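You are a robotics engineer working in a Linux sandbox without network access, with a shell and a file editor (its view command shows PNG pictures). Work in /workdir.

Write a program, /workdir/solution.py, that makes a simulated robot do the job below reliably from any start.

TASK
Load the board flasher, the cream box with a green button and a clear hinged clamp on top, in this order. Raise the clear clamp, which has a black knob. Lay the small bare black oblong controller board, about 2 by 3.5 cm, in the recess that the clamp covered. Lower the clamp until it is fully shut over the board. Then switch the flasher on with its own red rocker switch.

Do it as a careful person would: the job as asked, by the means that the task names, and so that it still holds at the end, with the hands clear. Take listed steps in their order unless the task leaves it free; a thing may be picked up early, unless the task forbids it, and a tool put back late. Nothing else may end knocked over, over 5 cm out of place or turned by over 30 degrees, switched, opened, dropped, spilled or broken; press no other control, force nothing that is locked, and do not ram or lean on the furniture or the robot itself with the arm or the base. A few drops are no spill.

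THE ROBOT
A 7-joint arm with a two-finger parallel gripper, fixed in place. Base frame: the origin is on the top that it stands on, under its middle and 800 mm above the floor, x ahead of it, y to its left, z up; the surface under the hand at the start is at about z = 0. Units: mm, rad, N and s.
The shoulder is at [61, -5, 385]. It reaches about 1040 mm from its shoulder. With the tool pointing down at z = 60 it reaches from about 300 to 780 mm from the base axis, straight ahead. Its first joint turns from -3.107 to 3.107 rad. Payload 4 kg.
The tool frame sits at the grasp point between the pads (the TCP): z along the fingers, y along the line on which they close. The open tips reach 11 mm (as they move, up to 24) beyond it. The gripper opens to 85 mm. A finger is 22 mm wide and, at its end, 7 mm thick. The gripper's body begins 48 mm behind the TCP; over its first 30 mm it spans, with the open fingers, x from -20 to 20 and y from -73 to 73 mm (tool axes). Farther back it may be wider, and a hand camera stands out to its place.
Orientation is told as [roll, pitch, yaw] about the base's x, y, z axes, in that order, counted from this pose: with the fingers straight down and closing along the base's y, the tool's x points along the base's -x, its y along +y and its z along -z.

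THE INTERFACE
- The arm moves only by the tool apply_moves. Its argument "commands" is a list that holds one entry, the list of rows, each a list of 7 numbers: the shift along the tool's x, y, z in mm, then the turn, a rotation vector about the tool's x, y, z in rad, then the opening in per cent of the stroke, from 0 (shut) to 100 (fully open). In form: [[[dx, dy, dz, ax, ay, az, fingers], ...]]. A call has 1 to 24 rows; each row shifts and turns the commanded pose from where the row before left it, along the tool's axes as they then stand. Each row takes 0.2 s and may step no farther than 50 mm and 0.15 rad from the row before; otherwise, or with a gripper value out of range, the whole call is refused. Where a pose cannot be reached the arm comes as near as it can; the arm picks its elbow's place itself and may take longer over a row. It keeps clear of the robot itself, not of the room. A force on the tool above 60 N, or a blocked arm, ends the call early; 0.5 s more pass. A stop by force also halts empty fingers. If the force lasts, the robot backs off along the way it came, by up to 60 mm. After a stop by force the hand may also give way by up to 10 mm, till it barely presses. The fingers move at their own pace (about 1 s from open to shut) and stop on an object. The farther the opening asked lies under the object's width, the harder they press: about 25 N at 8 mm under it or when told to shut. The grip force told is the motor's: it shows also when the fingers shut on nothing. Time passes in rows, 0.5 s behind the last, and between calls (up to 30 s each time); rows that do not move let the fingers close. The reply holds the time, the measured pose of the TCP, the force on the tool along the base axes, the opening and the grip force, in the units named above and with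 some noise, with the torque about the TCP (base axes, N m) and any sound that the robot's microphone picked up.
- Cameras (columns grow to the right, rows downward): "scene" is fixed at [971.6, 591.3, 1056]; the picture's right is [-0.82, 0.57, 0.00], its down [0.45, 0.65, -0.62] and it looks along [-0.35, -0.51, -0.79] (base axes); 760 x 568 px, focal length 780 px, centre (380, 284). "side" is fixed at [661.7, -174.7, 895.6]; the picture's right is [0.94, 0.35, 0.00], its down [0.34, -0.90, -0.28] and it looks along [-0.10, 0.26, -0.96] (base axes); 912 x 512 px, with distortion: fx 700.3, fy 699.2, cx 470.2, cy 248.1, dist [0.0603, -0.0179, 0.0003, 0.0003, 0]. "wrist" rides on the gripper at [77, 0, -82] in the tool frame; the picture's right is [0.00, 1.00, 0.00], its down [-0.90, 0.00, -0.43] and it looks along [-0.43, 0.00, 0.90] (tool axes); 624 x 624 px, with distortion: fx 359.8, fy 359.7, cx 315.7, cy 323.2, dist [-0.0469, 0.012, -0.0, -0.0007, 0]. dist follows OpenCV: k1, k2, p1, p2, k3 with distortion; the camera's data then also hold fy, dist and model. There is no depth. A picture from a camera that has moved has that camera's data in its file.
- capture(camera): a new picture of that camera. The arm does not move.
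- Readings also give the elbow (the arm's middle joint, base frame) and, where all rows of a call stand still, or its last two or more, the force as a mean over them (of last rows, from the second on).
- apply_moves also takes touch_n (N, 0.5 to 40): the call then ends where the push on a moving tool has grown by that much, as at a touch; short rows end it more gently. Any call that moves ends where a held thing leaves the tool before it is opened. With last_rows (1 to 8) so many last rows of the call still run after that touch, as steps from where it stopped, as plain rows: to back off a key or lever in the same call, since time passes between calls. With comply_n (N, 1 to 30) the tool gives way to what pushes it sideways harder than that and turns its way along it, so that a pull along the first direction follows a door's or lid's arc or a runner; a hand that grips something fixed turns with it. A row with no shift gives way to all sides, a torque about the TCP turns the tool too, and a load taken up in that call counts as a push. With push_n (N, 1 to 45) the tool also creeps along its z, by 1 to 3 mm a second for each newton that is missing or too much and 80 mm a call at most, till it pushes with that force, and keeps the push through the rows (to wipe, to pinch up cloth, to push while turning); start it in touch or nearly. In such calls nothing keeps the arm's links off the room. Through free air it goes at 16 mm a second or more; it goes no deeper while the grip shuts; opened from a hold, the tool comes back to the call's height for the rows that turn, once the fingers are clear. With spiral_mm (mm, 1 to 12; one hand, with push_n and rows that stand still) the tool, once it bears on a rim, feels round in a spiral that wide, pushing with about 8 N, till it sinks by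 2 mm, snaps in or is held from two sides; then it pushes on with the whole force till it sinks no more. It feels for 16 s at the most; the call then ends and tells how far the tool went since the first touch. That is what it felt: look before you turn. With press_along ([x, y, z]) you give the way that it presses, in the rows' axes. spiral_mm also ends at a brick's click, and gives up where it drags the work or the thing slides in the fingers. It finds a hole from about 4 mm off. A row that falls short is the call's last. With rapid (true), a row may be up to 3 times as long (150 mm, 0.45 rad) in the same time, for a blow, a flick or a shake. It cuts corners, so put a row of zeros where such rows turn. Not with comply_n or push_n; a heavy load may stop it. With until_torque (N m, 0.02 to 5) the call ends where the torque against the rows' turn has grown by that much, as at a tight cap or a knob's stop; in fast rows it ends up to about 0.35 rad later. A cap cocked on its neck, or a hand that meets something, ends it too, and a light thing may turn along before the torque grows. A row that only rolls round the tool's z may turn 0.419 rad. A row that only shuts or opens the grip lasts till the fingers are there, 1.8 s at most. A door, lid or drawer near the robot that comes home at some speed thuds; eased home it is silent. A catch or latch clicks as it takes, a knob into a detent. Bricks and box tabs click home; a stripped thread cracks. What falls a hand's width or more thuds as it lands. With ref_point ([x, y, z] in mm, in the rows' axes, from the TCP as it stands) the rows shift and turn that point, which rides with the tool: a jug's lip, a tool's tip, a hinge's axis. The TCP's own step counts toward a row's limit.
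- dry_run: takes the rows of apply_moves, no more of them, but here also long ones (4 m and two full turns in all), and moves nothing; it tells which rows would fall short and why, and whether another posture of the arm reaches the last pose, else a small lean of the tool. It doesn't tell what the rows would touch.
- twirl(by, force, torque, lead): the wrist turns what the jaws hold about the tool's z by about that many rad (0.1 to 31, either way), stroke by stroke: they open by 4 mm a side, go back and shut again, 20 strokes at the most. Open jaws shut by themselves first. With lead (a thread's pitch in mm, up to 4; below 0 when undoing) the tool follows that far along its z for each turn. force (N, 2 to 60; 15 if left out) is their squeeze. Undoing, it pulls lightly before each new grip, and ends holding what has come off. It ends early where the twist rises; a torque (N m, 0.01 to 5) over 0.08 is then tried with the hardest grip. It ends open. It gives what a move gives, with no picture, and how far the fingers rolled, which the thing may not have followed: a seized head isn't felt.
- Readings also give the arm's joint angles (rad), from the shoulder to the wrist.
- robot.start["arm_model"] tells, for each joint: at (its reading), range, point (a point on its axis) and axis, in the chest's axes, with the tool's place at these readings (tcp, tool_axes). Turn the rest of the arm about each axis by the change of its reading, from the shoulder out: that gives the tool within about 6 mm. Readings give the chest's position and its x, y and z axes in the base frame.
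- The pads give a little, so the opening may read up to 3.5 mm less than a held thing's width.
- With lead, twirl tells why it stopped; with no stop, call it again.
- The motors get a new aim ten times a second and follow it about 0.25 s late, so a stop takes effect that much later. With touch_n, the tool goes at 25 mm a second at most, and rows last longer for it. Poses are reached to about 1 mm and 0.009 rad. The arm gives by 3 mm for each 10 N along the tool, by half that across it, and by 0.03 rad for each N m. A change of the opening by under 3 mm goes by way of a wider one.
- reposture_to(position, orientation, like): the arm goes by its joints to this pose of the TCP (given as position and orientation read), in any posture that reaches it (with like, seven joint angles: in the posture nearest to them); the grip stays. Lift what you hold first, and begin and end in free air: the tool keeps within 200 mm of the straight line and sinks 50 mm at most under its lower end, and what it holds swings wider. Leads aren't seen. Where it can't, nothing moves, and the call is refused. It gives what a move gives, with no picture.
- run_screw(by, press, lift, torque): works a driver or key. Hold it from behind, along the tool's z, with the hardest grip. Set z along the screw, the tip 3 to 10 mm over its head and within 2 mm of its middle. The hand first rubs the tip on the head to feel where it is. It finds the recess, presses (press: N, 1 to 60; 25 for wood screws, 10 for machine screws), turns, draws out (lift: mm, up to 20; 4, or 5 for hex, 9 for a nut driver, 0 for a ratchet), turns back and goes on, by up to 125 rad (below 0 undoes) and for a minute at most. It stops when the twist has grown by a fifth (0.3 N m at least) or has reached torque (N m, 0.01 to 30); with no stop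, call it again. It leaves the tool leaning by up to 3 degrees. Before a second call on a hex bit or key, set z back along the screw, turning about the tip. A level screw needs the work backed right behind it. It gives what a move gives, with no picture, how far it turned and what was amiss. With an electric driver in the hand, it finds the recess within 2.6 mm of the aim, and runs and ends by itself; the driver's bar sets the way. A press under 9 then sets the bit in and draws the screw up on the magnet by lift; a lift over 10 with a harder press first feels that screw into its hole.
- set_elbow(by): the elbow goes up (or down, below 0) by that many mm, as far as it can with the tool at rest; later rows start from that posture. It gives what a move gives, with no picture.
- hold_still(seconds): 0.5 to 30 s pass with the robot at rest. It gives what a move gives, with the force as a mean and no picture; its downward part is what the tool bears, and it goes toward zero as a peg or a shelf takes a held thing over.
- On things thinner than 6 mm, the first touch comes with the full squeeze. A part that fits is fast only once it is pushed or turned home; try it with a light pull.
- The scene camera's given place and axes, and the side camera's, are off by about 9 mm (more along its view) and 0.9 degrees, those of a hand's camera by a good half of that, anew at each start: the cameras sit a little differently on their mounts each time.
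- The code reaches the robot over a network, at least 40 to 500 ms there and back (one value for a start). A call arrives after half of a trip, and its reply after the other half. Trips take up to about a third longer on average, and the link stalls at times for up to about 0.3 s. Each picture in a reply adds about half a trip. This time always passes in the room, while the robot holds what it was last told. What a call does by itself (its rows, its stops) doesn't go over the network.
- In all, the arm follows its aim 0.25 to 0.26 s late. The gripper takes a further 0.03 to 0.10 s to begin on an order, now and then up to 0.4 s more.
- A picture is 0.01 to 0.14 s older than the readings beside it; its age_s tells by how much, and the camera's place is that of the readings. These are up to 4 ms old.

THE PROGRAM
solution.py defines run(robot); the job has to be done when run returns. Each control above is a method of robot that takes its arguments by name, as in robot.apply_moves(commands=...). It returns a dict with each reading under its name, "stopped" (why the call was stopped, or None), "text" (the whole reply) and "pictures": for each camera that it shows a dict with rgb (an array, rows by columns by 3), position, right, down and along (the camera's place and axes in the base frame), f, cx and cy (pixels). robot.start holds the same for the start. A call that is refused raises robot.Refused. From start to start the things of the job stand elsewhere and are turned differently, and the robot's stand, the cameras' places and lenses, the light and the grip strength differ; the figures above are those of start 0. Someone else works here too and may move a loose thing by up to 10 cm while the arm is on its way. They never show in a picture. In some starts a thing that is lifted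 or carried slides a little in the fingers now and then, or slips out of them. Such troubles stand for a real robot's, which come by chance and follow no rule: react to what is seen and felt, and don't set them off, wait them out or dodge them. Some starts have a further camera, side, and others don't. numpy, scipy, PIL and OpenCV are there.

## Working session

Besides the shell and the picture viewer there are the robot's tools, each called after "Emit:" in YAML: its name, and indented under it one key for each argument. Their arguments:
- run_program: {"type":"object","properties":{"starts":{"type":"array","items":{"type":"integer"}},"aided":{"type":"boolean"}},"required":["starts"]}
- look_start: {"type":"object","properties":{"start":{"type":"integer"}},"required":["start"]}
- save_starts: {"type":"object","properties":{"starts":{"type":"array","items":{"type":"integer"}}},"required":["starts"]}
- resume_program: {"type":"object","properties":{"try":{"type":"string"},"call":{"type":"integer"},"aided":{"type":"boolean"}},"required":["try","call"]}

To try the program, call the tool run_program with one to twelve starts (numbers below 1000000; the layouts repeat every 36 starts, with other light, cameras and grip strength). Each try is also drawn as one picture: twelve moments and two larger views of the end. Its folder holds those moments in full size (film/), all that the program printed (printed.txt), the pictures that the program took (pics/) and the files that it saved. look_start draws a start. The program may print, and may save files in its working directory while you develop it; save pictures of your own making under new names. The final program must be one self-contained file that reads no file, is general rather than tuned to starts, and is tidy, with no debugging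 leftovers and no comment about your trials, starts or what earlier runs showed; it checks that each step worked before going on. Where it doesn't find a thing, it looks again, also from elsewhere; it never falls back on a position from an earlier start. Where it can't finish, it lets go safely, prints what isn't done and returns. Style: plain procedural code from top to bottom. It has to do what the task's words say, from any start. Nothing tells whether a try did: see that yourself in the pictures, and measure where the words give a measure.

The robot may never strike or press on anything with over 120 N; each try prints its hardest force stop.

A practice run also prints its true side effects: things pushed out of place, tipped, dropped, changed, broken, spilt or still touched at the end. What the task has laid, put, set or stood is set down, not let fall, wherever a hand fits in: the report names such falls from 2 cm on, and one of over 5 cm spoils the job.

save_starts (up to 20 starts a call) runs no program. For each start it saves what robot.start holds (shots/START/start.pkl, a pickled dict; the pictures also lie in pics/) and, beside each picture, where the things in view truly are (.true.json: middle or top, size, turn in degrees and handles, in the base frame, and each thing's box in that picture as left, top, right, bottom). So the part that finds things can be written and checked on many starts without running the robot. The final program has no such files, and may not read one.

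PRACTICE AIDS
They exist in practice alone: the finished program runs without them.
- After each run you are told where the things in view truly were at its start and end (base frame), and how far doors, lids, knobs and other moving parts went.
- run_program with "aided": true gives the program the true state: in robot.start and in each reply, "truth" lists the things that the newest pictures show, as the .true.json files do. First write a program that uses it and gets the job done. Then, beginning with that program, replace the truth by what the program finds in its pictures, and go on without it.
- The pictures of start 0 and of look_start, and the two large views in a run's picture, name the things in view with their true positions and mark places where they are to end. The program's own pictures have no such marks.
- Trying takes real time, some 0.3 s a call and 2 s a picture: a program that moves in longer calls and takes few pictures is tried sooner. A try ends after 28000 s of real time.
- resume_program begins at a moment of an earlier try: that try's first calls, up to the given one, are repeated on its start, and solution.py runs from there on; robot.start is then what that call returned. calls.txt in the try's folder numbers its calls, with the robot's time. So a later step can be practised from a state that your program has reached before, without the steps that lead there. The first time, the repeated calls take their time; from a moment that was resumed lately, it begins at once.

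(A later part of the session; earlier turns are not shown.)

Emit:
run_program:
  starts: [1009,1010,1012,1013,1015,1016,1018,1019,1022,1024,1033,1038]

```text
start 1009: the program ran to its end; ended at 335 s after 131 calls; force stops 0; side effects: none; picture: runs/041_start1009/film.png
truly, at the start (base frame, mm): flasher clamp middle [872.0, -11.0, 57.0], turned to -0.0 degrees (shut 0.0, open 105.0); controller board middle [538.0, -70.0, 7.0], turned -45.0 degrees; flasher nest top [871.0, -12.0, 45.0], turned -30.0 degrees; flasher switch middle [813.0, -63.0, 25.0], turned to -12.0 degrees (shut -12.0, open 12.0); bag with audio cable middle [394.0, 222.0, 11.0], turned -45.0 degrees; wrapped plate board middle [472.0, 347.0, 6.0], turned -45.0 degrees; bag of bearing balls middle [536.0, 290.0, 7.0], turned -45.0 degrees; reflow plate dial middle [282.0, 458.0, 28.0], turned to 0.0 degrees (shut 0.0, open 180.0); wrapped holder board middle [522.0, 176.0, 7.0], turned -45.0 degrees; bag of rubber pads middle [461.0, 128.0, 7.0], turned -45.0 degrees; bag of screws middle [580.0, 240.0, 9.0], turned -45.0 degrees; desk mat middle [513.0, 159.0, 3.0], turned -45.0 degrees; flattened mat sleeve middle [448.0, 119.0, 0.0], turned -45.0 degrees; led board middle [219.0, 375.0, 2.0], turned -41.0 degrees; trackball cup middle [410.0, 76.0, 16.0], turned -45.0 degrees; reflow plate middle [311.0, 537.0, 40.0], turned -45.0 degrees
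truly, at the end (base frame, mm): flasher clamp middle [875.0, -13.0, 57.0], turned to -0.0 degrees (shut 0.0, open 105.0); controller board middle [874.0, -14.0, 48.0], turned -31.0 degrees; flasher nest top [874.0, -13.0, 45.0], turned -31.0 degrees; flasher switch middle [815.0, -63.0, 25.0], turned to 12.0 degrees (shut -12.0, open 12.0); flash button middle [911.0, -59.0, 47.0], slid to -0.0 (shut 0.0, open 3.0); board flasher middle [889.0, -28.0, 31.0], turned -31.0 degrees; trackball middle [856.0, -233.0, 21.0], turned -45.0 degrees; keycap puller middle [722.0, -220.0, 8.0], turned -37.0 degrees; ball rest ring middle [856.0, -233.0, 4.0], turned -45.0 degrees; cable middle [676.0, 21.0, 6.0], turned to 0.0 degrees (shut -55.0, open 55.0); label printer switch middle [954.0, -209.0, 31.0], turned to -12.0 degrees (shut -12.0, open 12.0); cable middle [637.0, -17.0, 6.0], turned to 0.0 degrees (shut -55.0, open 55.0); white ribbon cable middle [659.0, 39.0, 6.0], turned -45.0 degrees; white ribbon cable middle [618.0, 0.0, 6.0], turned -45.0 degrees; bag of audio jacks middle [717.0, 104.0, 8.0], turned -45.0 degrees; block battery middle [697.0, -286.0, 31.0], turned -45.0 degrees
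truly, parts that move: flasher clamp turns from 0 (shut) to 105 (open) degrees: -0 at the start, -0 to 93.2 on the way, -0 at the end; flasher switch turns from -12 (shut) to 12 (open) degrees: -12 at the start, -12 to 12 on the way, 12 at the end; reflow plate dial turns from 0 (shut) to 180 (open) degrees: 0 at the start, 0 to 0 on the way, 0 at the end; leg turns from 0 (shut) to 4 (open) degrees: -0 at the start, -0 to -0 on the way, -0 at the end; cable turns from -55 (shut) to 55 (open) degrees: 0 at the start, 0 to 0 on the way, 0 at the end; cable turns from -55 (shut) to 55 (open) degrees: 0 at the start, 0 to 0 on the way, 0 at the end; controller box lid turns from 0 (shut) to 182 (open) degrees: 180.3 at the start, 180.3 to 180.3 on the way, 180.3 at the end; cable turns from -55 (shut) to 55 (open) degrees: 0 at the start, 0 to 0 on the way, 0 at the end
Setback: the board does not lie flat in the recess
Setback: the board is not in the fingers
The board is clamped in the flasher and the flasher is on.

start 1010: the program ran to its end; ended at 203 s after 88 calls; force stops 0; side effects: none; picture: runs/041_start1010/film.png
truly, at the start (base frame, mm): flasher clamp middle [804.0, -40.0, 57.0], turned to -0.0 degrees (shut 0.0, open 105.0); controller board middle [538.0, -15.0, 9.0], turned 124.0 degrees; flasher nest top [803.0, -40.0, 45.0], turned -75.0 degrees; flasher switch middle [726.0, -35.0, 25.0], turned to -12.0 degrees (shut -12.0, open 12.0); wrapped plate board middle [472.0, 347.0, 6.0], turned -45.0 degrees; bag of bearing balls middle [536.0, 290.0, 7.0], turned -45.0 degrees; bag with audio cable middle [394.0, 222.0, 11.0], turned -45.0 degrees; reflow plate dial middle [282.0, 458.0, 28.0], turned to 0.0 degrees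 (shut 0.0, open 180.0); bag of screws middle [580.0, 241.0, 9.0], turned -45.0 degrees; wrapped holder board middle [522.0, 176.0, 7.0], turned -45.0 degrees; desk mat middle [513.0, 159.0, 3.0], turned -45.0 degrees; reflow plate middle [311.0, 538.0, 40.0], turned -45.0 degrees; bag of rubber pads middle [461.0, 129.0, 7.0], turned -45.0 degrees; flattened mat sleeve middle [448.0, 119.0, 0.0], turned -45.0 degrees; led board middle [219.0, 375.0, 2.0], turned -41.0 degrees; bag of thumb boards middle [627.0, 199.0, 7.0], turned -45.0 degrees
truly, at the end (base frame, mm): flasher clamp middle [806.0, -39.0, 57.0], turned to -0.0 degrees (shut 0.0, open 105.0); controller board middle [805.0, -39.0, 48.0], turned -76.0 degrees; flasher nest top [805.0, -39.0, 45.0], turned -76.0 degrees; flasher switch middle [728.0, -33.0, 25.0], turned to 12.0 degrees (shut -12.0, open 12.0); flash button middle [799.0, -98.0, 47.0], slid to -0.0 (shut 0.0, open 3.0); cable middle [676.0, 21.0, 6.0], turned to 0.0 degrees (shut -55.0, open 55.0); cable middle [637.0, -17.0, 6.0], turned to 0.0 degrees (shut -55.0, open 55.0); board flasher middle [805.0, -60.0, 31.0], turned -76.0 degrees; white ribbon cable middle [659.0, 40.0, 6.0], turned -45.0 degrees; white ribbon cable middle [618.0, 0.0, 6.0], turned -45.0 degrees; cable middle [592.0, -60.0, 6.0], turned to 0.0 degrees (shut -55.0, open 55.0); cable middle [642.0, 57.0, 6.0], turned to -0.0 degrees (shut -55.0, open 55.0); cable middle [601.0, 17.0, 6.0], turned to -0.0 degrees (shut -55.0, open 55.0); white ribbon cable middle [574.0, -42.0, 6.0], turned -45.0 degrees; bag of audio jacks middle [717.0, 104.0, 8.0], turned -45.0 degrees; cable middle [625.0, 76.0, 6.0], turned to -0.0 degrees (shut -55.0, open 55.0)
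truly, parts that move: flasher clamp turns from 0 (shut) to 105 (open) degrees: -0 at the start, -0 to 101.7 on the way, -0 at the end; flasher switch turns from -12 (shut) to 12 (open) degrees: -12 at the start, -12 to 12 on the way, 12 at the end; reflow plate dial turns from 0 (shut) to 180 (open) degrees: 0 at the start, 0 to 0 on the way, 0 at the end; leg turns from 0 (shut) to 4 (open) degrees: -0 at the start, -0 to -0 on the way, -0 at the end; cable turns from -55 (shut) to 55 (open) degrees: 0 at the start, 0 to 0 on the way, 0 at the end; cable turns from -55 (shut) to 55 (open) degrees: 0 at the start, 0 to 0 on the way, 0 at the end; controller box lid turns from 0 (shut) to 182 (open) degrees: 180.3 at the start, 180.3 to 180.4 on the way, 180.4 at the end; cable turns from -55 (shut) to 55 (open) degrees: 0 at the start, 0 to 0 on the way, 0 at the end
The board is clamped in the flasher and the flasher is on.

start 1012: the program ran to its end; ended at 361 s after 185 calls; force stops 0; side effects: none; picture: runs/041_start1012/film.png
truly, at the start (base frame, mm): flasher clamp middle [686.0, 180.0, 57.0], turned to -0.0 degrees (shut 0.0, open 105.0); controller board middle [361.0, 106.0, 7.0], turned -45.0 degrees; flasher nest top [686.0, 180.0, 45.0], turned 53.0 degrees; flasher switch middle [729.0, 116.0, 25.0], turned to -12.0 degrees (shut -12.0, open 12.0); sensor box lid middle [417.0, 306.0, 18.0], turned to 160.1 degrees (shut 0.0, open 182.0); cable middle [448.0, 252.0, 6.0], turned to -0.0 degrees (shut -55.0, open 55.0); cable middle [465.0, 234.0, 6.0], turned to -0.0 degrees (shut -55.0, open 55.0); cable middle [439.0, 271.0, 5.0], turned to -0.0 degrees (shut -55.0, open 55.0); bag of diodes middle [493.0,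 330.0, 9.0], turned -45.0 degrees; white ribbon cable middle [482.0, 216.0, 6.0], turned -45.0 degrees; bag of audio jacks middle [540.0, 281.0, 8.0], turned -45.0 degrees; cable middle [418.0, 251.0, 5.0], turned to -0.0 degrees (shut -55.0, open 55.0); round sensor board middle [383.0, 265.0, 11.0], turned -51.0 degrees; cable middle [500.0, 198.0, 6.0], turned to 0.0 degrees (shut -55.0, open 55.0); sensor lens middle [373.0, 294.0, 12.0], turned -51.0 degrees; cable middle [396.0, 232.0, 5.0], turned to -0.0 degrees (shut -55.0, open 55.0)
truly, at the end (base frame, mm): flasher clamp middle [685.0, 180.0, 57.0], turned to -0.0 degrees (shut 0.0, open 105.0); controller board middle [686.0, 180.0, 48.0], turned 52.0 degrees; flasher nest top [686.0, 180.0, 45.0], turned 52.0 degrees; flasher switch middle [728.0, 115.0, 25.0], turned to 12.0 degrees (shut -12.0, open 12.0); flash button middle [736.0, 211.0, 47.0], slid to -0.0 (shut 0.0, open 3.0); board flasher middle [702.0, 192.0, 31.0], turned 52.0 degrees; label printer lid middle [876.0, 14.0, 82.0], turned to -0.0 degrees (shut 0.0, open 105.0); label printer switch middle [777.0, -31.0, 31.0], turned to -12.0 degrees (shut -12.0, open 12.0); label printer middle [846.0, -16.0, 39.0], turned -45.0 degrees; print button middle [843.0, -62.0, 80.0], slid to -0.0 (shut 0.0, open 3.0); trackball middle [679.0, -56.0, 21.0], turned -45.0 degrees; ball rest ring middle [679.0, -56.0, 4.0], turned -45.0 degrees; board flasher plug middle [896.0, 288.0, 88.0], turned -45.0 degrees; board flasher cord middle [767.0, 300.0, 13.0]; label printer cord middle [978.0, 108.0, 13.0]; number keycap middle [758.0, -135.0, 22.0], turned -45.0 degrees
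truly, parts that move: flasher clamp turns from 0 (shut) to 105 (open) degrees: -0 at the start, -0 to 105 on the way, -0 at the end; flasher switch turns from -12 (shut) to 12 (open) degrees: -12 at the start, -12 to 12 on the way, 12 at the end; sensor box lid turns from 0 (shut) to 182 (open) degrees: 160.1 at the start, 160.1 to 160.1 on the way, 160.1 at the end; cable turns from -55 (shut) to 55 (open) degrees: -0 at the start, -0 to -0 on the way, -0 at the end; cable turns from -55 (shut) to 55 (open) degrees: -0 at the start, -0 to -0 on the way, -0 at the end; cable turns from -55 (shut) to 55 (open) degrees: -0 at the start, -0 to -0 on the way, -0 at the end; cable turns from -55 (shut) to 55 (open) degrees: -0 at the start, -0 to -0 on the way, -0 at the end; cable turns from -55 (shut) to 55 (open) degrees: 0 at the start, 0 to 0 on the way, 0 at the end
Setback: stopped in row 5: the held thing left the tool; the commanded pose is now the measured one
Setback: the board does not lie flat in the recess
The board is clamped in the flasher and the flasher is on.

start 1013: the program ran to its end; ended at 211 s after 96 calls; force stops 0; side effects: none; picture: runs/041_start1013/film.png
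truly, at the start (base frame, mm): flasher clamp middle [846.0, 86.0, 57.0], turned to -0.0 degrees (shut 0.0, open 105.0); controller board middle [535.0, -62.0, 7.0], turned 23.0 degrees; flasher nest top [846.0, 85.0, 45.0], turned -60.0 degrees; flasher switch middle [770.0, 70.0, 25.0], turned to -12.0 degrees (shut -12.0, open 12.0); test key a middle [562.0, -242.0, 44.0], slid to -0.0 (shut 0.0, open 4.0); test key s middle [581.0, -261.0, 44.0], slid to -0.0 (shut 0.0, open 4.0); cross screwdriver middle [537.0, -184.0, 15.0], turned 43.0 degrees; test key d middle [601.0, -281.0, 44.0], slid to -0.0 (shut 0.0, open 4.0); key tester switch middle [539.0, -256.0, 21.0], turned to -12.0 degrees (shut -12.0, open 12.0); key tester middle [610.0, -252.0, 20.0], turned -45.0 degrees; test key f middle [621.0, -301.0, 44.0], slid to -0.0 (shut 0.0, open 4.0); block battery middle [662.0, -250.0, 31.0], turned -45.0 degrees; wrapped base plate middle [416.0, -76.0, 9.0], turned -45.0 degrees; cable middle [556.0, -25.0, 6.0], turned to 0.0 degrees (shut -55.0, open 55.0); white ribbon cable middle [538.0, -7.0, 6.0], turned -45.0 degrees; keycap puller middle [686.0, -185.0, 8.0], turned -37.0 degrees
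truly, at the end (base frame, mm): flasher clamp middle [847.0, 86.0, 57.0], turned to -0.0 degrees (shut 0.0, open 105.0); controller board middle [846.0, 86.0, 48.0], turned -60.0 degrees; flasher nest top [846.0, 86.0, 45.0], turned -60.0 degrees; flasher switch middle [770.0, 71.0, 25.0], turned to 12.0 degrees (shut -12.0, open 12.0); flash button middle [856.0, 28.0, 47.0], slid to -0.0 (shut 0.0, open 3.0); board flasher middle [851.0, 66.0, 31.0], turned -60.0 degrees; bag of audio jacks middle [682.0, 139.0, 8.0], turned -45.0 degrees; cable middle [641.0, 57.0, 6.0], turned to 0.0 degrees (shut -55.0, open 55.0); white ribbon cable middle [624.0, 75.0, 6.0], turned -45.0 degrees; cable middle [607.0, 93.0, 6.0], turned to -0.0 degrees (shut -55.0, open 55.0); cable middle [602.0, 18.0, 6.0], turned to 0.0 degrees (shut -55.0, open 55.0); white ribbon cable middle [583.0, 36.0, 6.0], turned -45.0 degrees; cable middle [590.0, 111.0, 6.0], turned to -0.0 degrees (shut -55.0, open 55.0); bag of diodes middle [635.0, 189.0, 9.0], turned -45.0 degrees; cable middle [565.0, 53.0, 6.0], turned to -0.0 degrees (shut -55.0, open 55.0); cable middle [581.0, 130.0, 5.0], turned to -0.0 degrees (shut -55.0, open 55.0)
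truly, parts that move: flasher clamp turns from 0 (shut) to 105 (open) degrees: -0 at the start, -0 to 96.5 on the way, -0 at the end; flasher switch turns from -12 (shut) to 12 (open) degrees: -12 at the start, -12 to 12 on the way, 12 at the end; test key a slides from 0 (shut) to 4 (open) mm: -0 at the start, -0 to -0 on the way, -0 at the end; test key s slides from 0 (shut) to 4 (open) mm: -0 at the start, -0 to -0 on the way, -0 at the end; test key d slides from 0 (shut) to 4 (open) mm: -0 at the start, -0 to -0 on the way, -0 at the end; key tester switch turns from -12 (shut) to 12 (open) degrees: -12 at the start, -12 to -12 on the way, -12 at the end; test key f slides from 0 (shut) to 4 (open) mm: -0 at the start, -0 to -0 on the way, -0 at the end; cable turns from -55 (shut) to 55 (open) degrees: 0 at the start, 0 to 0 on the way, 0 at the end
The board is clamped in the flasher and the flasher is on.

start 1015: the program ran to its end; ended at 204 s after 84 calls; force stops 0; side effects: none; picture: runs/041_start1015/film.png
truly, at the start (base frame, mm): flasher clamp middle [796.0, -11.0, 57.0], turned to -0.0 degrees (shut 0.0, open 105.0); controller board middle [507.0, -33.0, 8.0], turned 145.0 degrees; flasher nest top [797.0, -12.0, 45.0], turned 37.0 degrees; flasher switch middle [821.0, -86.0, 25.0], turned to -12.0 degrees (shut -12.0, open 12.0); test key a middle [597.0, -277.0, 44.0], slid to -0.0 (shut 0.0, open 4.0); key tester switch middle [574.0, -292.0, 21.0], turned to -12.0 degrees (shut -12.0, open 12.0); test key s middle [617.0, -297.0, 44.0], slid to -0.0 (shut 0.0, open 4.0); test key d middle [636.0, -317.0, 44.0], slid to -0.0 (shut 0.0, open 4.0); cross screwdriver middle [573.0, -219.0, 15.0], turned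 43.0 degrees; test key f middle [656.0, -337.0, 44.0], slid to -0.0 (shut 0.0, open 4.0); key tester middle [646.0, -288.0, 20.0], turned -45.0 degrees; wrapped base plate middle [451.0, -111.0, 9.0], turned -45.0 degrees; brown key switch middle [682.0, -424.0, 12.0], turned -39.0 degrees; brown key switch middle [687.0, -448.0, 12.0], turned 133.0 degrees; block battery middle [697.0, -286.0, 31.0], turned -45.0 degrees; brown key switch middle [699.0, -411.0, 12.0], turned -169.0 degrees
truly, at the end (base frame, mm): flasher clamp middle [796.0, -13.0, 57.0], turned to -0.0 degrees (shut 0.0, open 105.0); controller board middle [796.0, -14.0, 48.0], turned 37.0 degrees; flasher nest top [796.0, -14.0, 45.0], turned 36.0 degrees; flasher switch middle [819.0, -87.0, 25.0], turned to 12.0 degrees (shut -12.0, open 12.0); flash button middle [852.0, 3.0, 47.0], slid to -0.0 (shut 0.0, open 3.0); board flasher middle [815.0, -6.0, 31.0], turned 36.0 degrees; trackball middle [856.0, -233.0, 21.0], turned -45.0 degrees; ball rest ring middle [856.0, -233.0, 4.0], turned -45.0 degrees; label printer switch middle [954.0, -209.0, 31.0], turned to -12.0 degrees (shut -12.0, open 12.0); keycap puller middle [722.0, -220.0, 8.0], turned -37.0 degrees; label printer middle [1023.0, -193.0, 39.0], turned -45.0 degrees; label printer lid middle [1053.0, -163.0, 82.0], turned to -0.0 degrees (shut 0.0, open 105.0); print button middle [1020.0, -239.0, 80.0], slid to -0.0 (shut 0.0, open 3.0); cable middle [677.0, 21.0, 6.0], turned to 0.0 degrees (shut -55.0, open 55.0); block battery middle [697.0, -286.0, 31.0], turned -45.0 degrees; cable middle [637.0, -17.0, 6.0], turned to 0.0 degrees (shut -55.0, open 55.0)
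truly, parts that move: flasher clamp turns from 0 (shut) to 105 (open) degrees: -0 at the start, -0 to 105 on the way, -0 at the end; flasher switch turns from -12 (shut) to 12 (open) degrees: -12 at the start, -12 to 12 on the way, 12 at the end; test key a slides from 0 (shut) to 4 (open) mm: -0 at the start, -0 to -0 on the way, -0 at the end; key tester switch turns from -12 (shut) to 12 (open) degrees: -12 at the start, -12 to -12 on the way, -12 at the end; test key s slides from 0 (shut) to 4 (open) mm: -0 at the start, -0 to -0 on the way, -0 at the end; test key d slides from 0 (shut) to 4 (open) mm: -0 at the start, -0 to -0 on the way, -0 at the end; test key f slides from 0 (shut) to 4 (open) mm: -0 at the start, -0 to -0 on the way, -0 at the end; cable turns from -55 (shut) to 55 (open) degrees: 0 at the start, 0 to 0 on the way, 0 at the end
The board is clamped in the flasher and the flasher is on.

start 1016: the program ran to its end; ended at 217 s after 92 calls; force stops 0; side effects: none; picture: runs/041_start1016/film.png
truly, at the start (base frame, mm): flasher clamp middle [842.0, 87.0, 57.0], turned to -0.0 degrees (shut 0.0, open 105.0); controller board middle [547.0, -71.0, 7.0], turned 128.0 degrees; flasher nest top [842.0, 86.0, 45.0], turned -30.0 degrees; flasher switch middle [783.0, 36.0, 25.0], turned to -12.0 degrees (shut -12.0, open 12.0); cable middle [556.0, -25.0, 6.0], turned to 0.0 degrees (shut -55.0, open 55.0); white ribbon cable middle [538.0, -7.0, 6.0], turned -45.0 degrees; cable middle [521.0, 10.0, 6.0], turned to -0.0 degrees (shut -55.0, open 55.0); cable middle [503.0, 28.0, 6.0], turned to -0.0 degrees (shut -55.0, open 55.0); white ribbon cable middle [583.0, 36.0, 6.0], turned -45.0 degrees; cable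 middle [601.0, 18.0, 6.0], turned to 0.0 degrees (shut -55.0, open 55.0); cable middle [565.0, 53.0, 6.0], turned to -0.0 degrees (shut -55.0, open 55.0); cable middle [493.0, 54.0, 5.0], turned to 0.0 degrees (shut -55.0, open 55.0); cable middle [547.0, 70.0, 6.0], turned to -0.0 degrees (shut -55.0, open 55.0); cable middle [470.0, 36.0, 5.0], turned to 0.0 degrees (shut -55.0, open 55.0); rainbow ribbon cable middle [515.0, 72.0, 5.0], turned -45.0 degrees; cable middle [448.0, 17.0, 5.0], turned to 0.0 degrees (shut -55.0, open 55.0)
truly, at the end (base frame, mm): flasher clamp middle [843.0, 88.0, 57.0], turned to -0.0 degrees (shut 0.0, open 105.0); controller board middle [843.0, 87.0, 48.0], turned -31.0 degrees; flasher nest top [842.0, 87.0, 45.0], turned -31.0 degrees; flasher switch middle [783.0, 37.0, 25.0], turned to 12.0 degrees (shut -12.0, open 12.0); flash button middle [879.0, 41.0, 47.0], slid to -0.0 (shut 0.0, open 3.0); board flasher middle [857.0, 72.0, 31.0], turned -31.0 degrees; cable middle [641.0, 57.0, 6.0], turned to 0.0 degrees (shut -55.0, open 55.0); bag of audio jacks middle [682.0, 140.0, 8.0], turned -45.0 degrees; white ribbon cable middle [624.0, 75.0, 6.0], turned -45.0 degrees; cable middle [602.0, 18.0, 6.0], turned to 0.0 degrees (shut -55.0, open 55.0); cable middle [607.0, 93.0, 6.0], turned to -0.0 degrees (shut -55.0, open 55.0); white ribbon cable middle [583.0, 36.0, 6.0], turned -45.0 degrees; cable middle [590.0, 111.0, 6.0], turned to -0.0 degrees (shut -55.0, open 55.0); trackball middle [820.0, -198.0, 21.0], turned -45.0 degrees; cable middle [565.0, 53.0, 6.0], turned to -0.0 degrees (shut -55.0, open 55.0); keycap puller middle [686.0, -185.0, 8.0], turned -37.0 degrees
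truly, parts that move: flasher clamp turns from 0 (shut) to 105 (open) degrees: -0 at the start, -0 to 94.5 on the way, -0 at the end; flasher switch turns from -12 (shut) to 12 (open) degrees: -12 at the start, -12 to 12 on the way, 12 at the end; cable turns from -55 (shut) to 55 (open) degrees: 0 at the start, 0 to 0 on the way, 0 at the end; cable turns from -55 (shut) to 55 (open) degrees: -0 at the start, -0 to -0 on the way, -0 at the end; cable turns from -55 (shut) to 55 (open) degrees: -0 at the start, -0 to -0 on the way, -0 at the end; cable turns from -55 (shut) to 55 (open) degrees: 0 at the start, 0 to 0 on the way, 0 at the end; cable turns from -55 (shut) to 55 (open) degrees: -0 at the start, -0 to -0 on the way, -0 at the end; cable turns from -55 (shut) to 55 (open) degrees: 0 at the start, 0 to 0 on the way, 0 at the end
The board is clamped in the flasher and the flasher is on.

start 1018: the program ran to its end; ended at 278 s after 149 calls; force stops 0; side effects: none; picture: runs/041_start1018/film.png
truly, at the start (base frame, mm): flasher clamp middle [821.0, -25.0, 57.0], turned to -0.0 degrees (shut 0.0, open 105.0); controller board middle [467.0, 0.0, 7.0], turned -45.0 degrees; flasher nest top [822.0, -25.0, 45.0], turned 25.0 degrees; flasher switch middle [830.0, -102.0, 25.0], turned to -12.0 degrees (shut -12.0, open 12.0); key tester switch middle [503.0, -221.0, 21.0], turned to -12.0 degrees (shut -12.0, open 12.0); test key a middle [526.0, -206.0, 44.0], slid to -0.0 (shut 0.0, open 4.0); test key s middle [546.0, -226.0, 44.0], slid to -0.0 (shut 0.0, open 4.0); test key d middle [566.0, -246.0, 44.0], slid to -0.0 (shut 0.0, open 4.0); cross screwdriver middle [502.0, -148.0, 15.0], turned 43.0 degrees; test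 key f middle [586.0, -266.0, 44.0], slid to -0.0 (shut 0.0, open 4.0); key tester middle [575.0, -217.0, 20.0], turned -45.0 degrees; wrapped base plate middle [381.0, -41.0, 9.0], turned -45.0 degrees
truly, at the end (base frame, mm): flasher clamp middle [821.0, -25.0, 57.0], turned to -0.0 degrees (shut 0.0, open 105.0); controller board middle [821.0, -26.0, 48.0], turned 24.0 degrees; flasher nest top [822.0, -25.0, 45.0], turned 23.0 degrees; flasher switch middle [827.0, -103.0, 25.0], turned to 12.0 degrees (shut -12.0, open 12.0); label printer switch middle [883.0, -138.0, 31.0], turned to -12.0 degrees (shut -12.0, open 12.0); trackball middle [785.0, -162.0, 21.0], turned -45.0 degrees; print button middle [949.0, -168.0, 80.0], slid to -0.0 (shut 0.0, open 3.0); flash button middle [880.0, -22.0, 47.0], slid to -0.0 (shut 0.0, open 3.0); ball rest ring middle [785.0, -162.0, 4.0], turned -45.0 degrees; board flasher middle [842.0, -22.0, 31.0], turned 23.0 degrees; label printer middle [953.0, -122.0, 39.0], turned -45.0 degrees; label printer lid middle [982.0, -92.0, 82.0], turned to -0.0 degrees (shut 0.0, open 105.0); number keycap middle [864.0, -241.0, 22.0], turned -45.0 degrees; case screw middle [760.0, -231.0, 7.0], turned 25.0 degrees; number keycap middle [884.0, -261.0, 22.0], turned -45.0 degrees; brass insert middle [777.0, -249.0, 7.0], turned -127.0 degrees
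truly, parts that move: flasher clamp turns from 0 (shut) to 105 (open) degrees: -0 at the start, -0 to 105 on the way, -0 at the end; flasher switch turns from -12 (shut) to 12 (open) degrees: -12 at the start, -12 to 12 on the way, 12 at the end; key tester switch turns from -12 (shut) to 12 (open) degrees: -12 at the start, -12 to -12 on the way, -12 at the end; test key a slides from 0 (shut) to 4 (open) mm: -0 at the start, -0 to -0 on the way, -0 at the end; test key s slides from 0 (shut) to 4 (open) mm: -0 at the start, -0 to -0 on the way, -0 at the end; test key d slides from 0 (shut) to 4 (open) mm: -0 at the start, -0 to -0 on the way, -0 at the end; test key f slides from 0 (shut) to 4 (open) mm: -0 at the start, -0 to -0 on the way, -0 at the end; cable turns from -55 (shut) to 55 (open) degrees: 0 at the start, 0 to 0 on the way, 0 at the end
Setback: the board does not lie flat in the recess
The board is clamped in the flasher and the flasher is on.

start 1019: the program ran to its end; ended at 197 s after 86 calls; force stops 0; side effects: none; picture: runs/041_start1019/film.png
truly, at the start (base frame, mm): flasher clamp middle [787.0, 1.0, 57.0], turned to -0.0 degrees (shut 0.0, open 105.0); controller board middle [439.0, 34.0, 8.0], turned -55.0 degrees; flasher nest top [787.0, 0.0, 45.0], turned -54.0 degrees; flasher switch middle [713.0, -23.0, 25.0], turned to -12.0 degrees (shut -12.0, open 12.0); cable middle [566.0, 53.0, 6.0], turned to 0.0 degrees (shut -55.0, open 55.0); white ribbon cable middle [548.0, 71.0, 6.0], turned -45.0 degrees; cable middle [521.0, 10.0, 6.0], turned to 0.0 degrees (shut -55.0, open 55.0); white ribbon cable middle [503.0, 28.0, 6.0], turned -45.0 degrees; cable middle [530.0, 88.0, 6.0], turned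 to -0.0 degrees (shut -55.0, open 55.0); cable middle [486.0, 46.0, 6.0], turned to -0.0 degrees (shut -55.0, open 55.0); cable middle [512.0, 105.0, 6.0], turned to -0.0 degrees (shut -55.0, open 55.0); cable middle [468.0, 64.0, 6.0], turned to -0.0 degrees (shut -55.0, open 55.0); cable middle [606.0, 92.0, 6.0], turned to 0.0 degrees (shut -55.0, open 55.0); white ribbon cable middle [588.0, 110.0, 6.0], turned -45.0 degrees; cable middle [572.0, 128.0, 6.0], turned to -0.0 degrees (shut -55.0, open 55.0); rainbow ribbon cable middle [480.0, 107.0, 5.0], turned -45.0 degrees
truly, at the end (base frame, mm): flasher clamp middle [786.0, 1.0, 57.0], turned to -0.0 degrees (shut 0.0, open 105.0); controller board middle [785.0, 0.0, 48.0], turned -54.0 degrees; flasher nest top [785.0, 1.0, 45.0], turned -53.0 degrees; flasher switch middle [712.0, -23.0, 25.0], turned to 12.0 degrees (shut -12.0, open 12.0); flash button middle [802.0, -56.0, 47.0], slid to -0.0 (shut 0.0, open 3.0); board flasher middle [793.0, -19.0, 31.0], turned -53.0 degrees; keycap puller middle [651.0, -150.0, 8.0], turned -37.0 degrees; trackball middle [785.0, -163.0, 21.0], turned -45.0 degrees; ball rest ring middle [785.0, -163.0, 4.0], turned -45.0 degrees; cable middle [566.0, 53.0, 6.0], turned to 0.0 degrees (shut -55.0, open 55.0); cable middle [606.0, 92.0, 6.0], turned to 0.0 degrees (shut -55.0, open 55.0); block battery middle [626.0, -215.0, 31.0], turned -45.0 degrees; cable middle [520.0, 10.0, 6.0], turned to 0.0 degrees (shut -55.0, open 55.0); white ribbon cable middle [588.0, 110.0, 6.0], turned -45.0 degrees; white ribbon cable middle [548.0, 71.0, 6.0], turned -45.0 degrees; label printer switch middle [883.0, -138.0, 31.0], turned to -12.0 degrees (shut -12.0, open 12.0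)
truly, parts that move: flasher clamp turns from 0 (shut) to 105 (open) degrees: -0 at the start, -0 to 105 on the way, -0 at the end; flasher switch turns from -12 (shut) to 12 (open) degrees: -12 at the start, -12 to 12 on the way, 12 at the end; cable turns from -55 (shut) to 55 (open) degrees: 0 at the start, 0 to 0 on the way, 0 at the end; cable turns from -55 (shut) to 55 (open) degrees: 0 at the start, 0 to 0 on the way, 0 at the end; cable turns from -55 (shut) to 55 (open) degrees: -0 at the start, -0 to -0 on the way, -0 at the end; cable turns from -55 (shut) to 55 (open) degrees: -0 at the start, -0.2 to -0 on the way, 0 at the end; cable turns from -55 (shut) to 55 (open) degrees: -0 at the start, -0 to -0 on the way, -0 at the end; cable turns from -55 (shut) to 55 (open) degrees: -0 at the start, -0.4 to -0 on the way, 0 at the end
The board is clamped in the flasher and the flasher is on.

start 1022: the program ran to its end; ended at 189 s after 85 calls; force stops 0; side effects: none; picture: runs/041_start1022/film.png
truly, at the start (base frame, mm): flasher clamp middle [760.0, -11.0, 57.0], turned to -0.0 degrees (shut 0.0, open 105.0); controller board middle [487.0, -10.0, 7.0], turned -146.0 degrees; flasher nest top [760.0, -11.0, 45.0], turned 53.0 degrees; flasher switch middle [804.0, -75.0, 25.0], turned to -12.0 degrees (shut -12.0, open 12.0); bag with audio cable middle [324.0, 293.0, 11.0], turned -45.0 degrees; bag of rubber pads middle [390.0, 199.0, 7.0], turned -45.0 degrees; wrapped holder board middle [452.0, 247.0, 7.0], turned -45.0 degrees; flattened mat sleeve middle [377.0, 190.0, 0.0], turned -45.0 degrees; desk mat middle [442.0, 230.0, 3.0], turned -45.0 degrees; trackball cup middle [339.0, 147.0, 16.0], turned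 -45.0 degrees; sensor chip middle [462.0, 175.0, 12.0], turned -50.0 degrees; sensor lens middle [479.0, 188.0, 12.0], turned -51.0 degrees; controller box lid middle [442.0, 135.0, 8.0], turned to 180.3 degrees (shut 0.0, open 182.0); sensor box middle [481.0, 167.0, 9.0], turned -51.0 degrees; sensor box lid middle [523.0, 200.0, 18.0], turned to 160.1 degrees (shut 0.0, open 182.0); round sensor board middle [489.0, 159.0, 11.0], turned -51.0 degrees
truly, at the end (base frame, mm): flasher clamp middle [758.0, -11.0, 57.0], turned to -0.0 degrees (shut 0.0, open 105.0); controller board middle [759.0, -11.0, 48.0], turned 52.0 degrees; flasher nest top [759.0, -11.0, 45.0], turned 52.0 degrees; flasher switch middle [801.0, -76.0, 25.0], turned to 12.0 degrees (shut -12.0, open 12.0); label printer switch middle [883.0, -138.0, 31.0], turned to -12.0 degrees (shut -12.0, open 12.0); trackball middle [785.0, -162.0, 21.0], turned -45.0 degrees; flash button middle [808.0, 20.0, 47.0], slid to -0.0 (shut 0.0, open 3.0); board flasher middle [775.0, 2.0, 31.0], turned 52.0 degrees; ball rest ring middle [785.0, -162.0, 4.0], turned -45.0 degrees; print button middle [949.0, -168.0, 80.0], slid to -0.0 (shut 0.0, open 3.0); label printer middle [953.0, -122.0, 39.0], turned -45.0 degrees; label printer lid middle [982.0, -92.0, 82.0], turned to -0.0 degrees (shut 0.0, open 105.0); number keycap middle [864.0, -241.0, 22.0], turned -45.0 degrees; case screw middle [760.0, -231.0, 7.0], turned 25.0 degrees; brass insert middle [777.0, -249.0, 7.0], turned -127.0 degrees; case screw middle [767.0, -246.0, 7.0], turned 101.0 degrees
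truly, parts that move: flasher clamp turns from 0 (shut) to 105 (open) degrees: -0 at the start, -0 to 105 on the way, -0 at the end; flasher switch turns from -12 (shut) to 12 (open) degrees: -12 at the start, -12 to 12 on the way, 12 at the end; controller box lid turns from 0 (shut) to 182 (open) degrees: 180.3 at the start, 180.3 to 180.3 on the way, 180.3 at the end; sensor box lid turns from 0 (shut) to 182 (open) degrees: 160.1 at the start, 160.1 to 160.1 on the way, 160.1 at the end; cable turns from -55 (shut) to 55 (open) degrees: 0 at the start, 0 to 0 on the way, 0 at the end; cable turns from -55 (shut) to 55 (open) degrees: 0 at the start, 0 to 0 on the way, 0 at the end; cable turns from -55 (shut) to 55 (open) degrees: 0 at the start, 0 to 0 on the way, 0 at the end; cable turns from -55 (shut) to 55 (open) degrees: -0 at the start, -0 to -0 on the way, -0 at the end
The board is clamped in the flasher and the flasher is on.

start 1024: the program ran to its end; ended at 190 s after 92 calls; force stops 0; side effects: none; picture: runs/041_start1024/film.png
truly, at the start (base frame, mm): flasher clamp middle [413.0, 608.0, 58.0], turned to -0.0 degrees (shut 0.0, open 105.0); controller board middle [157.0, 370.0, 9.0], turned -159.0 degrees; flasher nest top [413.0, 609.0, 46.0], turned -172.0 degrees; flasher switch middle [428.0, 685.0, 26.0], turned to -12.0 degrees (shut -12.0, open 12.0); test key f middle [452.0, 226.0, 44.0], slid to -0.0 (shut 0.0, open 4.0); test key d middle [424.0, 226.0, 44.0], slid to -0.0 (shut 0.0, open 4.0); test key s middle [396.0, 226.0, 44.0], slid to -0.0 (shut 0.0, open 4.0); block battery middle [445.0, 291.0, 31.0], turned 0.0 degrees; test key a middle [368.0, 226.0, 44.0], slid to -0.0 (shut 0.0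, open 4.0); key tester middle [410.0, 253.0, 20.0], turned 0.0 degrees; red key switch middle [542.0, 223.0, 12.0], turned 157.0 degrees; brown key switch middle [535.0, 203.0, 12.0], turned -124.0 degrees; brown key switch middle [532.0, 183.0, 12.0], turned 6.0 degrees; red key switch middle [560.0, 215.0, 12.0], turned 30.0 degrees; red key switch middle [569.0, 233.0, 11.0], turned 69.0 degrees; brown key switch middle [554.0, 191.0, 12.0], turned -155.0 degrees
truly, at the end (base frame, mm): flasher clamp middle [411.0, 608.0, 58.0], turned to -0.0 degrees (shut 0.0, open 105.0); controller board middle [411.0, 609.0, 49.0], turned -172.0 degrees; flasher nest top [411.0, 609.0, 46.0], turned -172.0 degrees; flasher switch middle [426.0, 685.0, 26.0], turned to 12.0 degrees (shut -12.0, open 12.0); board flasher cord middle [411.0, 674.0, 13.0]; board flasher plug middle [430.0, 837.0, 88.0], turned 0.0 degrees; flash button middle [354.0, 621.0, 48.0], slid to -0.0 (shut 0.0, open 3.0); board flasher middle [391.0, 611.0, 31.0], turned -172.0 degrees; label printer lid middle [610.0, 629.0, 82.0], turned to -0.0 degrees (shut 0.0, open 105.0); label printer cord middle [615.0, 768.0, 13.0]; label printer middle [610.0, 587.0, 39.0], turned 0.0 degrees; label printer plug middle [630.0, 837.0, 88.0], turned 0.0 degrees; label printer switch middle [572.0, 527.0, 31.0], turned to -12.0 degrees (shut -12.0, open 12.0); print button middle [640.0, 552.0, 80.0], slid to -0.0 (shut 0.0, open 3.0); bag of audio jacks middle [184.0, 581.0, 8.0], turned 0.0 degrees; trackball middle [520.0, 440.0, 21.0], turned 0.0 degrees
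truly, parts that move: flasher clamp turns from 0 (shut) to 105 (open) degrees: -0 at the start, -0 to 105 on the way, -0 at the end; flasher switch turns from -12 (shut) to 12 (open) degrees: -12 at the start, -12 to 12 on the way, 12 at the end; test key f slides from 0 (shut) to 4 (open) mm: -0 at the start, -0 to -0 on the way, -0 at the end; test key d slides from 0 (shut) to 4 (open) mm: -0 at the start, -0 to -0 on the way, -0 at the end; test key s slides from 0 (shut) to 4 (open) mm: -0 at the start, -0 to -0 on the way, -0 at the end; test key a slides from 0 (shut) to 4 (open) mm: -0 at the start, -0 to -0 on the way, -0 at the end; key tester switch turns from -12 (shut) to 12 (open) degrees: -12 at the start, -12 to -12 on the way, -12 at the end; cable turns from -55 (shut) to 55 (open) degrees: 0 at the start, 0 to 0 on the way, 0 at the end
The board is clamped in the flasher and the flasher is on.

start 1033: the program ran to its end; ended at 421 s after 190 calls; force stops 0; side effects: none; picture: runs/041_start1033/film.png
truly, at the start (base frame, mm): flasher clamp middle [895.0, -28.0, 57.0], turned to -0.0 degrees (shut 0.0, open 105.0); controller board middle [538.0, -70.0, 7.0], turned -45.0 degrees; flasher nest top [895.0, -29.0, 45.0], turned 38.0 degrees; flasher switch middle [920.0, -102.0, 25.0], turned to -12.0 degrees (shut -12.0, open 12.0); bag with audio cable middle [394.0, 222.0, 11.0], turned -45.0 degrees; bag of rubber pads middle [461.0, 128.0, 7.0], turned -45.0 degrees; trackball cup middle [410.0, 76.0, 16.0], turned -45.0 degrees; flattened mat sleeve middle [448.0, 119.0, 0.0], turned -45.0 degrees; wrapped holder board middle [522.0, 176.0, 7.0], turned -45.0 degrees; desk mat middle [513.0, 159.0,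 3.0], turned -45.0 degrees; sensor chip middle [533.0, 104.0, 12.0], turned -50.0 degrees; sensor lens middle [550.0, 117.0, 12.0], turned -51.0 degrees; bag of bearing balls middle [536.0, 290.0, 7.0], turned -45.0 degrees; controller box lid middle [512.0, 64.0, 8.0], turned to 180.3 degrees (shut 0.0, open 182.0); wrapped left keyboard case middle [253.0, 92.0, 27.0], turned -45.0 degrees; sensor box middle [552.0, 96.0, 9.0], turned -51.0 degrees
truly, at the end (base frame, mm): flasher clamp middle [894.0, -27.0, 57.0], turned to -0.0 degrees (shut 0.0, open 105.0); controller board middle [895.0, -28.0, 48.0], turned 37.0 degrees; flasher nest top [894.0, -28.0, 45.0], turned 37.0 degrees; flasher switch middle [919.0, -101.0, 25.0], turned to 12.0 degrees (shut -12.0, open 12.0); label printer switch middle [954.0, -209.0, 31.0], turned to -12.0 degrees (shut -12.0, open 12.0); flash button middle [950.0, -10.0, 47.0], slid to -0.0 (shut 0.0, open 3.0); label printer lid middle [1053.0, -163.0, 82.0], turned to -0.0 degrees (shut 0.0, open 105.0); board flasher middle [913.0, -20.0, 31.0], turned 37.0 degrees; label printer middle [1023.0, -193.0, 39.0], turned -45.0 degrees; print button middle [1020.0, -239.0, 80.0], slid to -0.0 (shut 0.0, open 3.0); trackball middle [856.0, -233.0, 21.0], turned -45.0 degrees; ball rest ring middle [856.0, -233.0, 4.0], turned -45.0 degrees; number keycap middle [935.0, -313.0, 22.0], turned -45.0 degrees; number keycap middle [955.0, -332.0, 22.0], turned -45.0 degrees; keycap sampler middle [955.0, -332.0, 9.0], turned -45.0 degrees; number keycap middle [974.0, -352.0, 22.0], turned -45.0 degrees
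truly, parts that move: flasher clamp turns from 0 (shut) to 105 (open) degrees: -0 at the start, -0 to 105 on the way, -0 at the end; flasher switch turns from -12 (shut) to 12 (open) degrees: -12 at the start, -12 to 12 on the way, 12 at the end; controller box lid turns from 0 (shut) to 182 (open) degrees: 180.3 at the start, 180.3 to 180.3 on the way, 180.3 at the end; leg turns from 0 (shut) to 4 (open) degrees: -0 at the start, -0 to -0 on the way, -0 at the end; cable turns from -55 (shut) to 55 (open) degrees: 0 at the start, 0 to 0 on the way, 0 at the end; cable turns from -55 (shut) to 55 (open) degrees: 0 at the start, 0 to 0 on the way, 0 at the end; cable turns from -55 (shut) to 55 (open) degrees: 0 at the start, 0 to 0 on the way, 0 at the end; cable turns from -55 (shut) to 55 (open) degrees: -0 at the start, -0 to -0 on the way, -0 at the end
Setback: the board is not in the fingers
Setback: the fingers do not hold the board's socket
Setback: the board does not lie flat in the recess
Setback: stopped in row 3: the held thing left the tool; the commanded pose is now the measured one
The board is clamped in the flasher and the flasher is on.

start 1038: the program ran to its end; ended at 196 s after 92 calls; force stops 0; side effects: none; picture: runs/041_start1038/film.png
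truly, at the start (base frame, mm): flasher clamp middle [885.0, 50.0, 57.0], turned to -0.0 degrees (shut 0.0, open 105.0); controller board middle [595.0, -87.0, 8.0], turned -42.0 degrees; flasher nest top [884.0, 51.0, 46.0], turned -134.0 degrees; flasher switch middle [849.0, 120.0, 25.0], turned to -12.0 degrees (shut -12.0, open 12.0); bag with audio cable middle [394.0, 222.0, 11.0], turned -45.0 degrees; wrapped plate board middle [472.0, 347.0, 6.0], turned -45.0 degrees; bag of bearing balls middle [536.0, 290.0, 7.0], turned -45.0 degrees; reflow plate dial middle [282.0, 458.0, 28.0], turned to 0.0 degrees (shut 0.0, open 180.0); wrapped holder board middle [522.0, 176.0, 7.0], turned -45.0 degrees; bag of screws middle [580.0, 241.0, 9.0], turned -45.0 degrees; bag of rubber pads middle [461.0, 129.0, 7.0], turned -45.0 degrees; desk mat middle [513.0, 159.0, 3.0], turned -45.0 degrees; reflow plate middle [311.0, 538.0, 40.0], turned -45.0 degrees; led board middle [219.0, 375.0, 2.0], turned -41.0 degrees; flattened mat sleeve middle [448.0, 119.0, 0.0], turned -45.0 degrees; trackball cup middle [410.0, 77.0, 16.0], turned -45.0 degrees
truly, at the end (base frame, mm): flasher clamp middle [889.0, 50.0, 57.0], turned to -0.0 degrees (shut 0.0, open 105.0); controller board middle [889.0, 51.0, 48.0], turned -134.0 degrees; flasher nest top [888.0, 50.0, 46.0], turned -134.0 degrees; flasher switch middle [853.0, 119.0, 26.0], turned to 12.0 degrees (shut -12.0, open 12.0); flash button middle [836.0, 25.0, 48.0], slid to -0.0 (shut 0.0, open 3.0); board flasher middle [871.0, 40.0, 31.0], turned -134.0 degrees; bag of audio jacks middle [717.0, 104.0, 8.0], turned -45.0 degrees; board flasher cord middle [972.0, 54.0, 9.0]; bag of diodes middle [670.0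, 153.0, 9.0], turned -45.0 degrees; cable middle [676.0, 21.0, 6.0], turned to 0.0 degrees (shut -55.0, open 55.0); white ribbon cable middle [659.0, 40.0, 6.0], turned -45.0 degrees; cable middle [642.0, 57.0, 6.0], turned to -0.0 degrees (shut -55.0, open 55.0); board flasher plug middle [1073.0, 112.0, 88.0], turned -45.0 degrees; cable middle [625.0, 76.0, 6.0], turned to -0.0 degrees (shut -55.0, open 55.0); bag of thumb boards middle [627.0, 199.0, 7.0], turned -45.0 degrees; cable middle [616.0, 95.0, 5.0], turned to -0.0 degrees (shut -55.0, open 55.0)
truly, parts that move: flasher clamp turns from 0 (shut) to 105 (open) degrees: -0 at the start, -0 to 87 on the way, -0 at the end; flasher switch turns from -12 (shut) to 12 (open) degrees: -12 at the start, -12 to 12 on the way, 12 at the end; reflow plate dial turns from 0 (shut) to 180 (open) degrees: 0 at the start, 0 to 0 on the way, 0 at the end; leg turns from 0 (shut) to 4 (open) degrees: -0 at the start, -0 to -0 on the way, -0 at the end; cable turns from -55 (shut) to 55 (open) degrees: 0 at the start, 0 to 0 on the way, 0 at the end; cable turns from -55 (shut) to 55 (open) degrees: 0 at the start, 0 to 0 on the way, 0 at the end; controller box lid turns from 0 (shut) to 182 (open) degrees: 180.3 at the start, 180.3 to 180.3 on the way, 180.3 at the end; cable turns from -55 (shut) to 55 (open) degrees: 0 at the start, 0 to 0 on the way, 0 at the end
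The board is clamped in the flasher and the flasher is on.
```

```bash
cd /workdir && md5sum solution.py dev/v8/solution_clean.py && wc -l solution.py && python3 -m py_compile solution.py && echo compiled && ls runs | tail -16 && ls runs/041_start1033
```

```text
cc392083b6a5d332d69a5654c6621069  solution.py
cc392083b6a5d332d69a5654c6621069  dev/v8/solution_clean.py
1235 solution.py
compiled
039_start931
040_start624
040_start924
040_start931
041_start1009
041_start1010
041_start1012
041_start1013
041_start1015
041_start1016
041_start1018
041_start1019
041_start1022
041_start1024
041_start1033
041_start1038
calls.txt
film
film.png
pics
printed.txt
solution.py
```

View /workdir/runs/041_start1033/film.png

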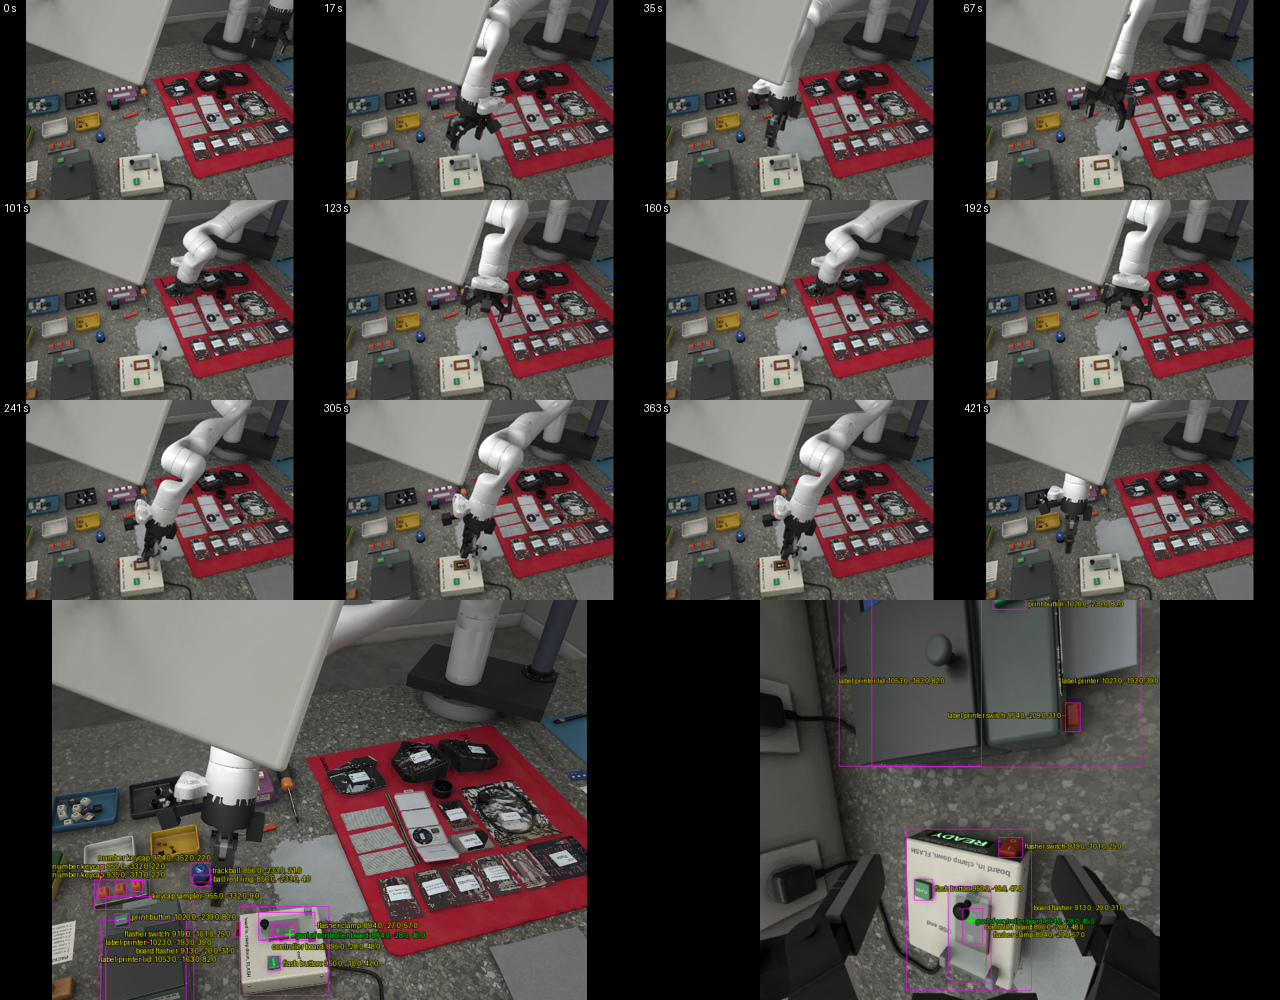

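```bash
cd /workdir/runs && for d in 041_start*; do echo "== $d  $(md5sum < $d/solution.py | cut -c1-8)  left-the-tool: $(grep -ci 'left the tool' $d/calls.txt)"; cat $d/printed.txt; done
```

```text
== 041_start1009  cc392083  left-the-tool: 0
Setback: the board does not lie flat in the recess
Setback: the board is not in the fingers
The board is clamped in the flasher and the flasher is on.
== 041_start1010  cc392083  left-the-tool: 0
The board is clamped in the flasher and the flasher is on.
== 041_start1012  cc392083  left-the-tool: 0
Setback: stopped in row 5: the held thing left the tool; the commanded pose is now the measured one
Setback: the board does not lie flat in the recess
The board is clamped in the flasher and the flasher is on.
== 041_start1013  cc392083  left-the-tool: 0
The board is clamped in the flasher and the flasher is on.
== 041_start1015  cc392083  left-the-tool: 0
The board is clamped in the flasher and the flasher is on.
== 041_start1016  cc392083  left-the-tool: 0
The board is clamped in the flasher and the flasher is on.
== 041_start1018  cc392083  left-the-tool: 0
Setback: the board does not lie flat in the recess
The board is clamped in the flasher and the flasher is on.
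== 041_start1019  cc392083  left-the-tool: 0
The board is clamped in the flasher and the flasher is on.
== 041_start1022  cc392083  left-the-tool: 0
The board is clamped in the flasher and the flasher is on.
== 041_start1024  cc392083  left-the-tool: 0
The board is clamped in the flasher and the flasher is on.
== 041_start1033  cc392083  left-the-tool: 0
Setback: the board is not in the fingers
Setback: the fingers do not hold the board's socket
Setback: the board does not lie flat in the recess
Setback: stopped in row 3: the held thing left the tool; the commanded pose is now the measured one
The board is clamped in the flasher and the flasher is on.
== 041_start1038  cc392083  left-the-tool: 0
The board is clamped in the flasher and the flasher is on.
```

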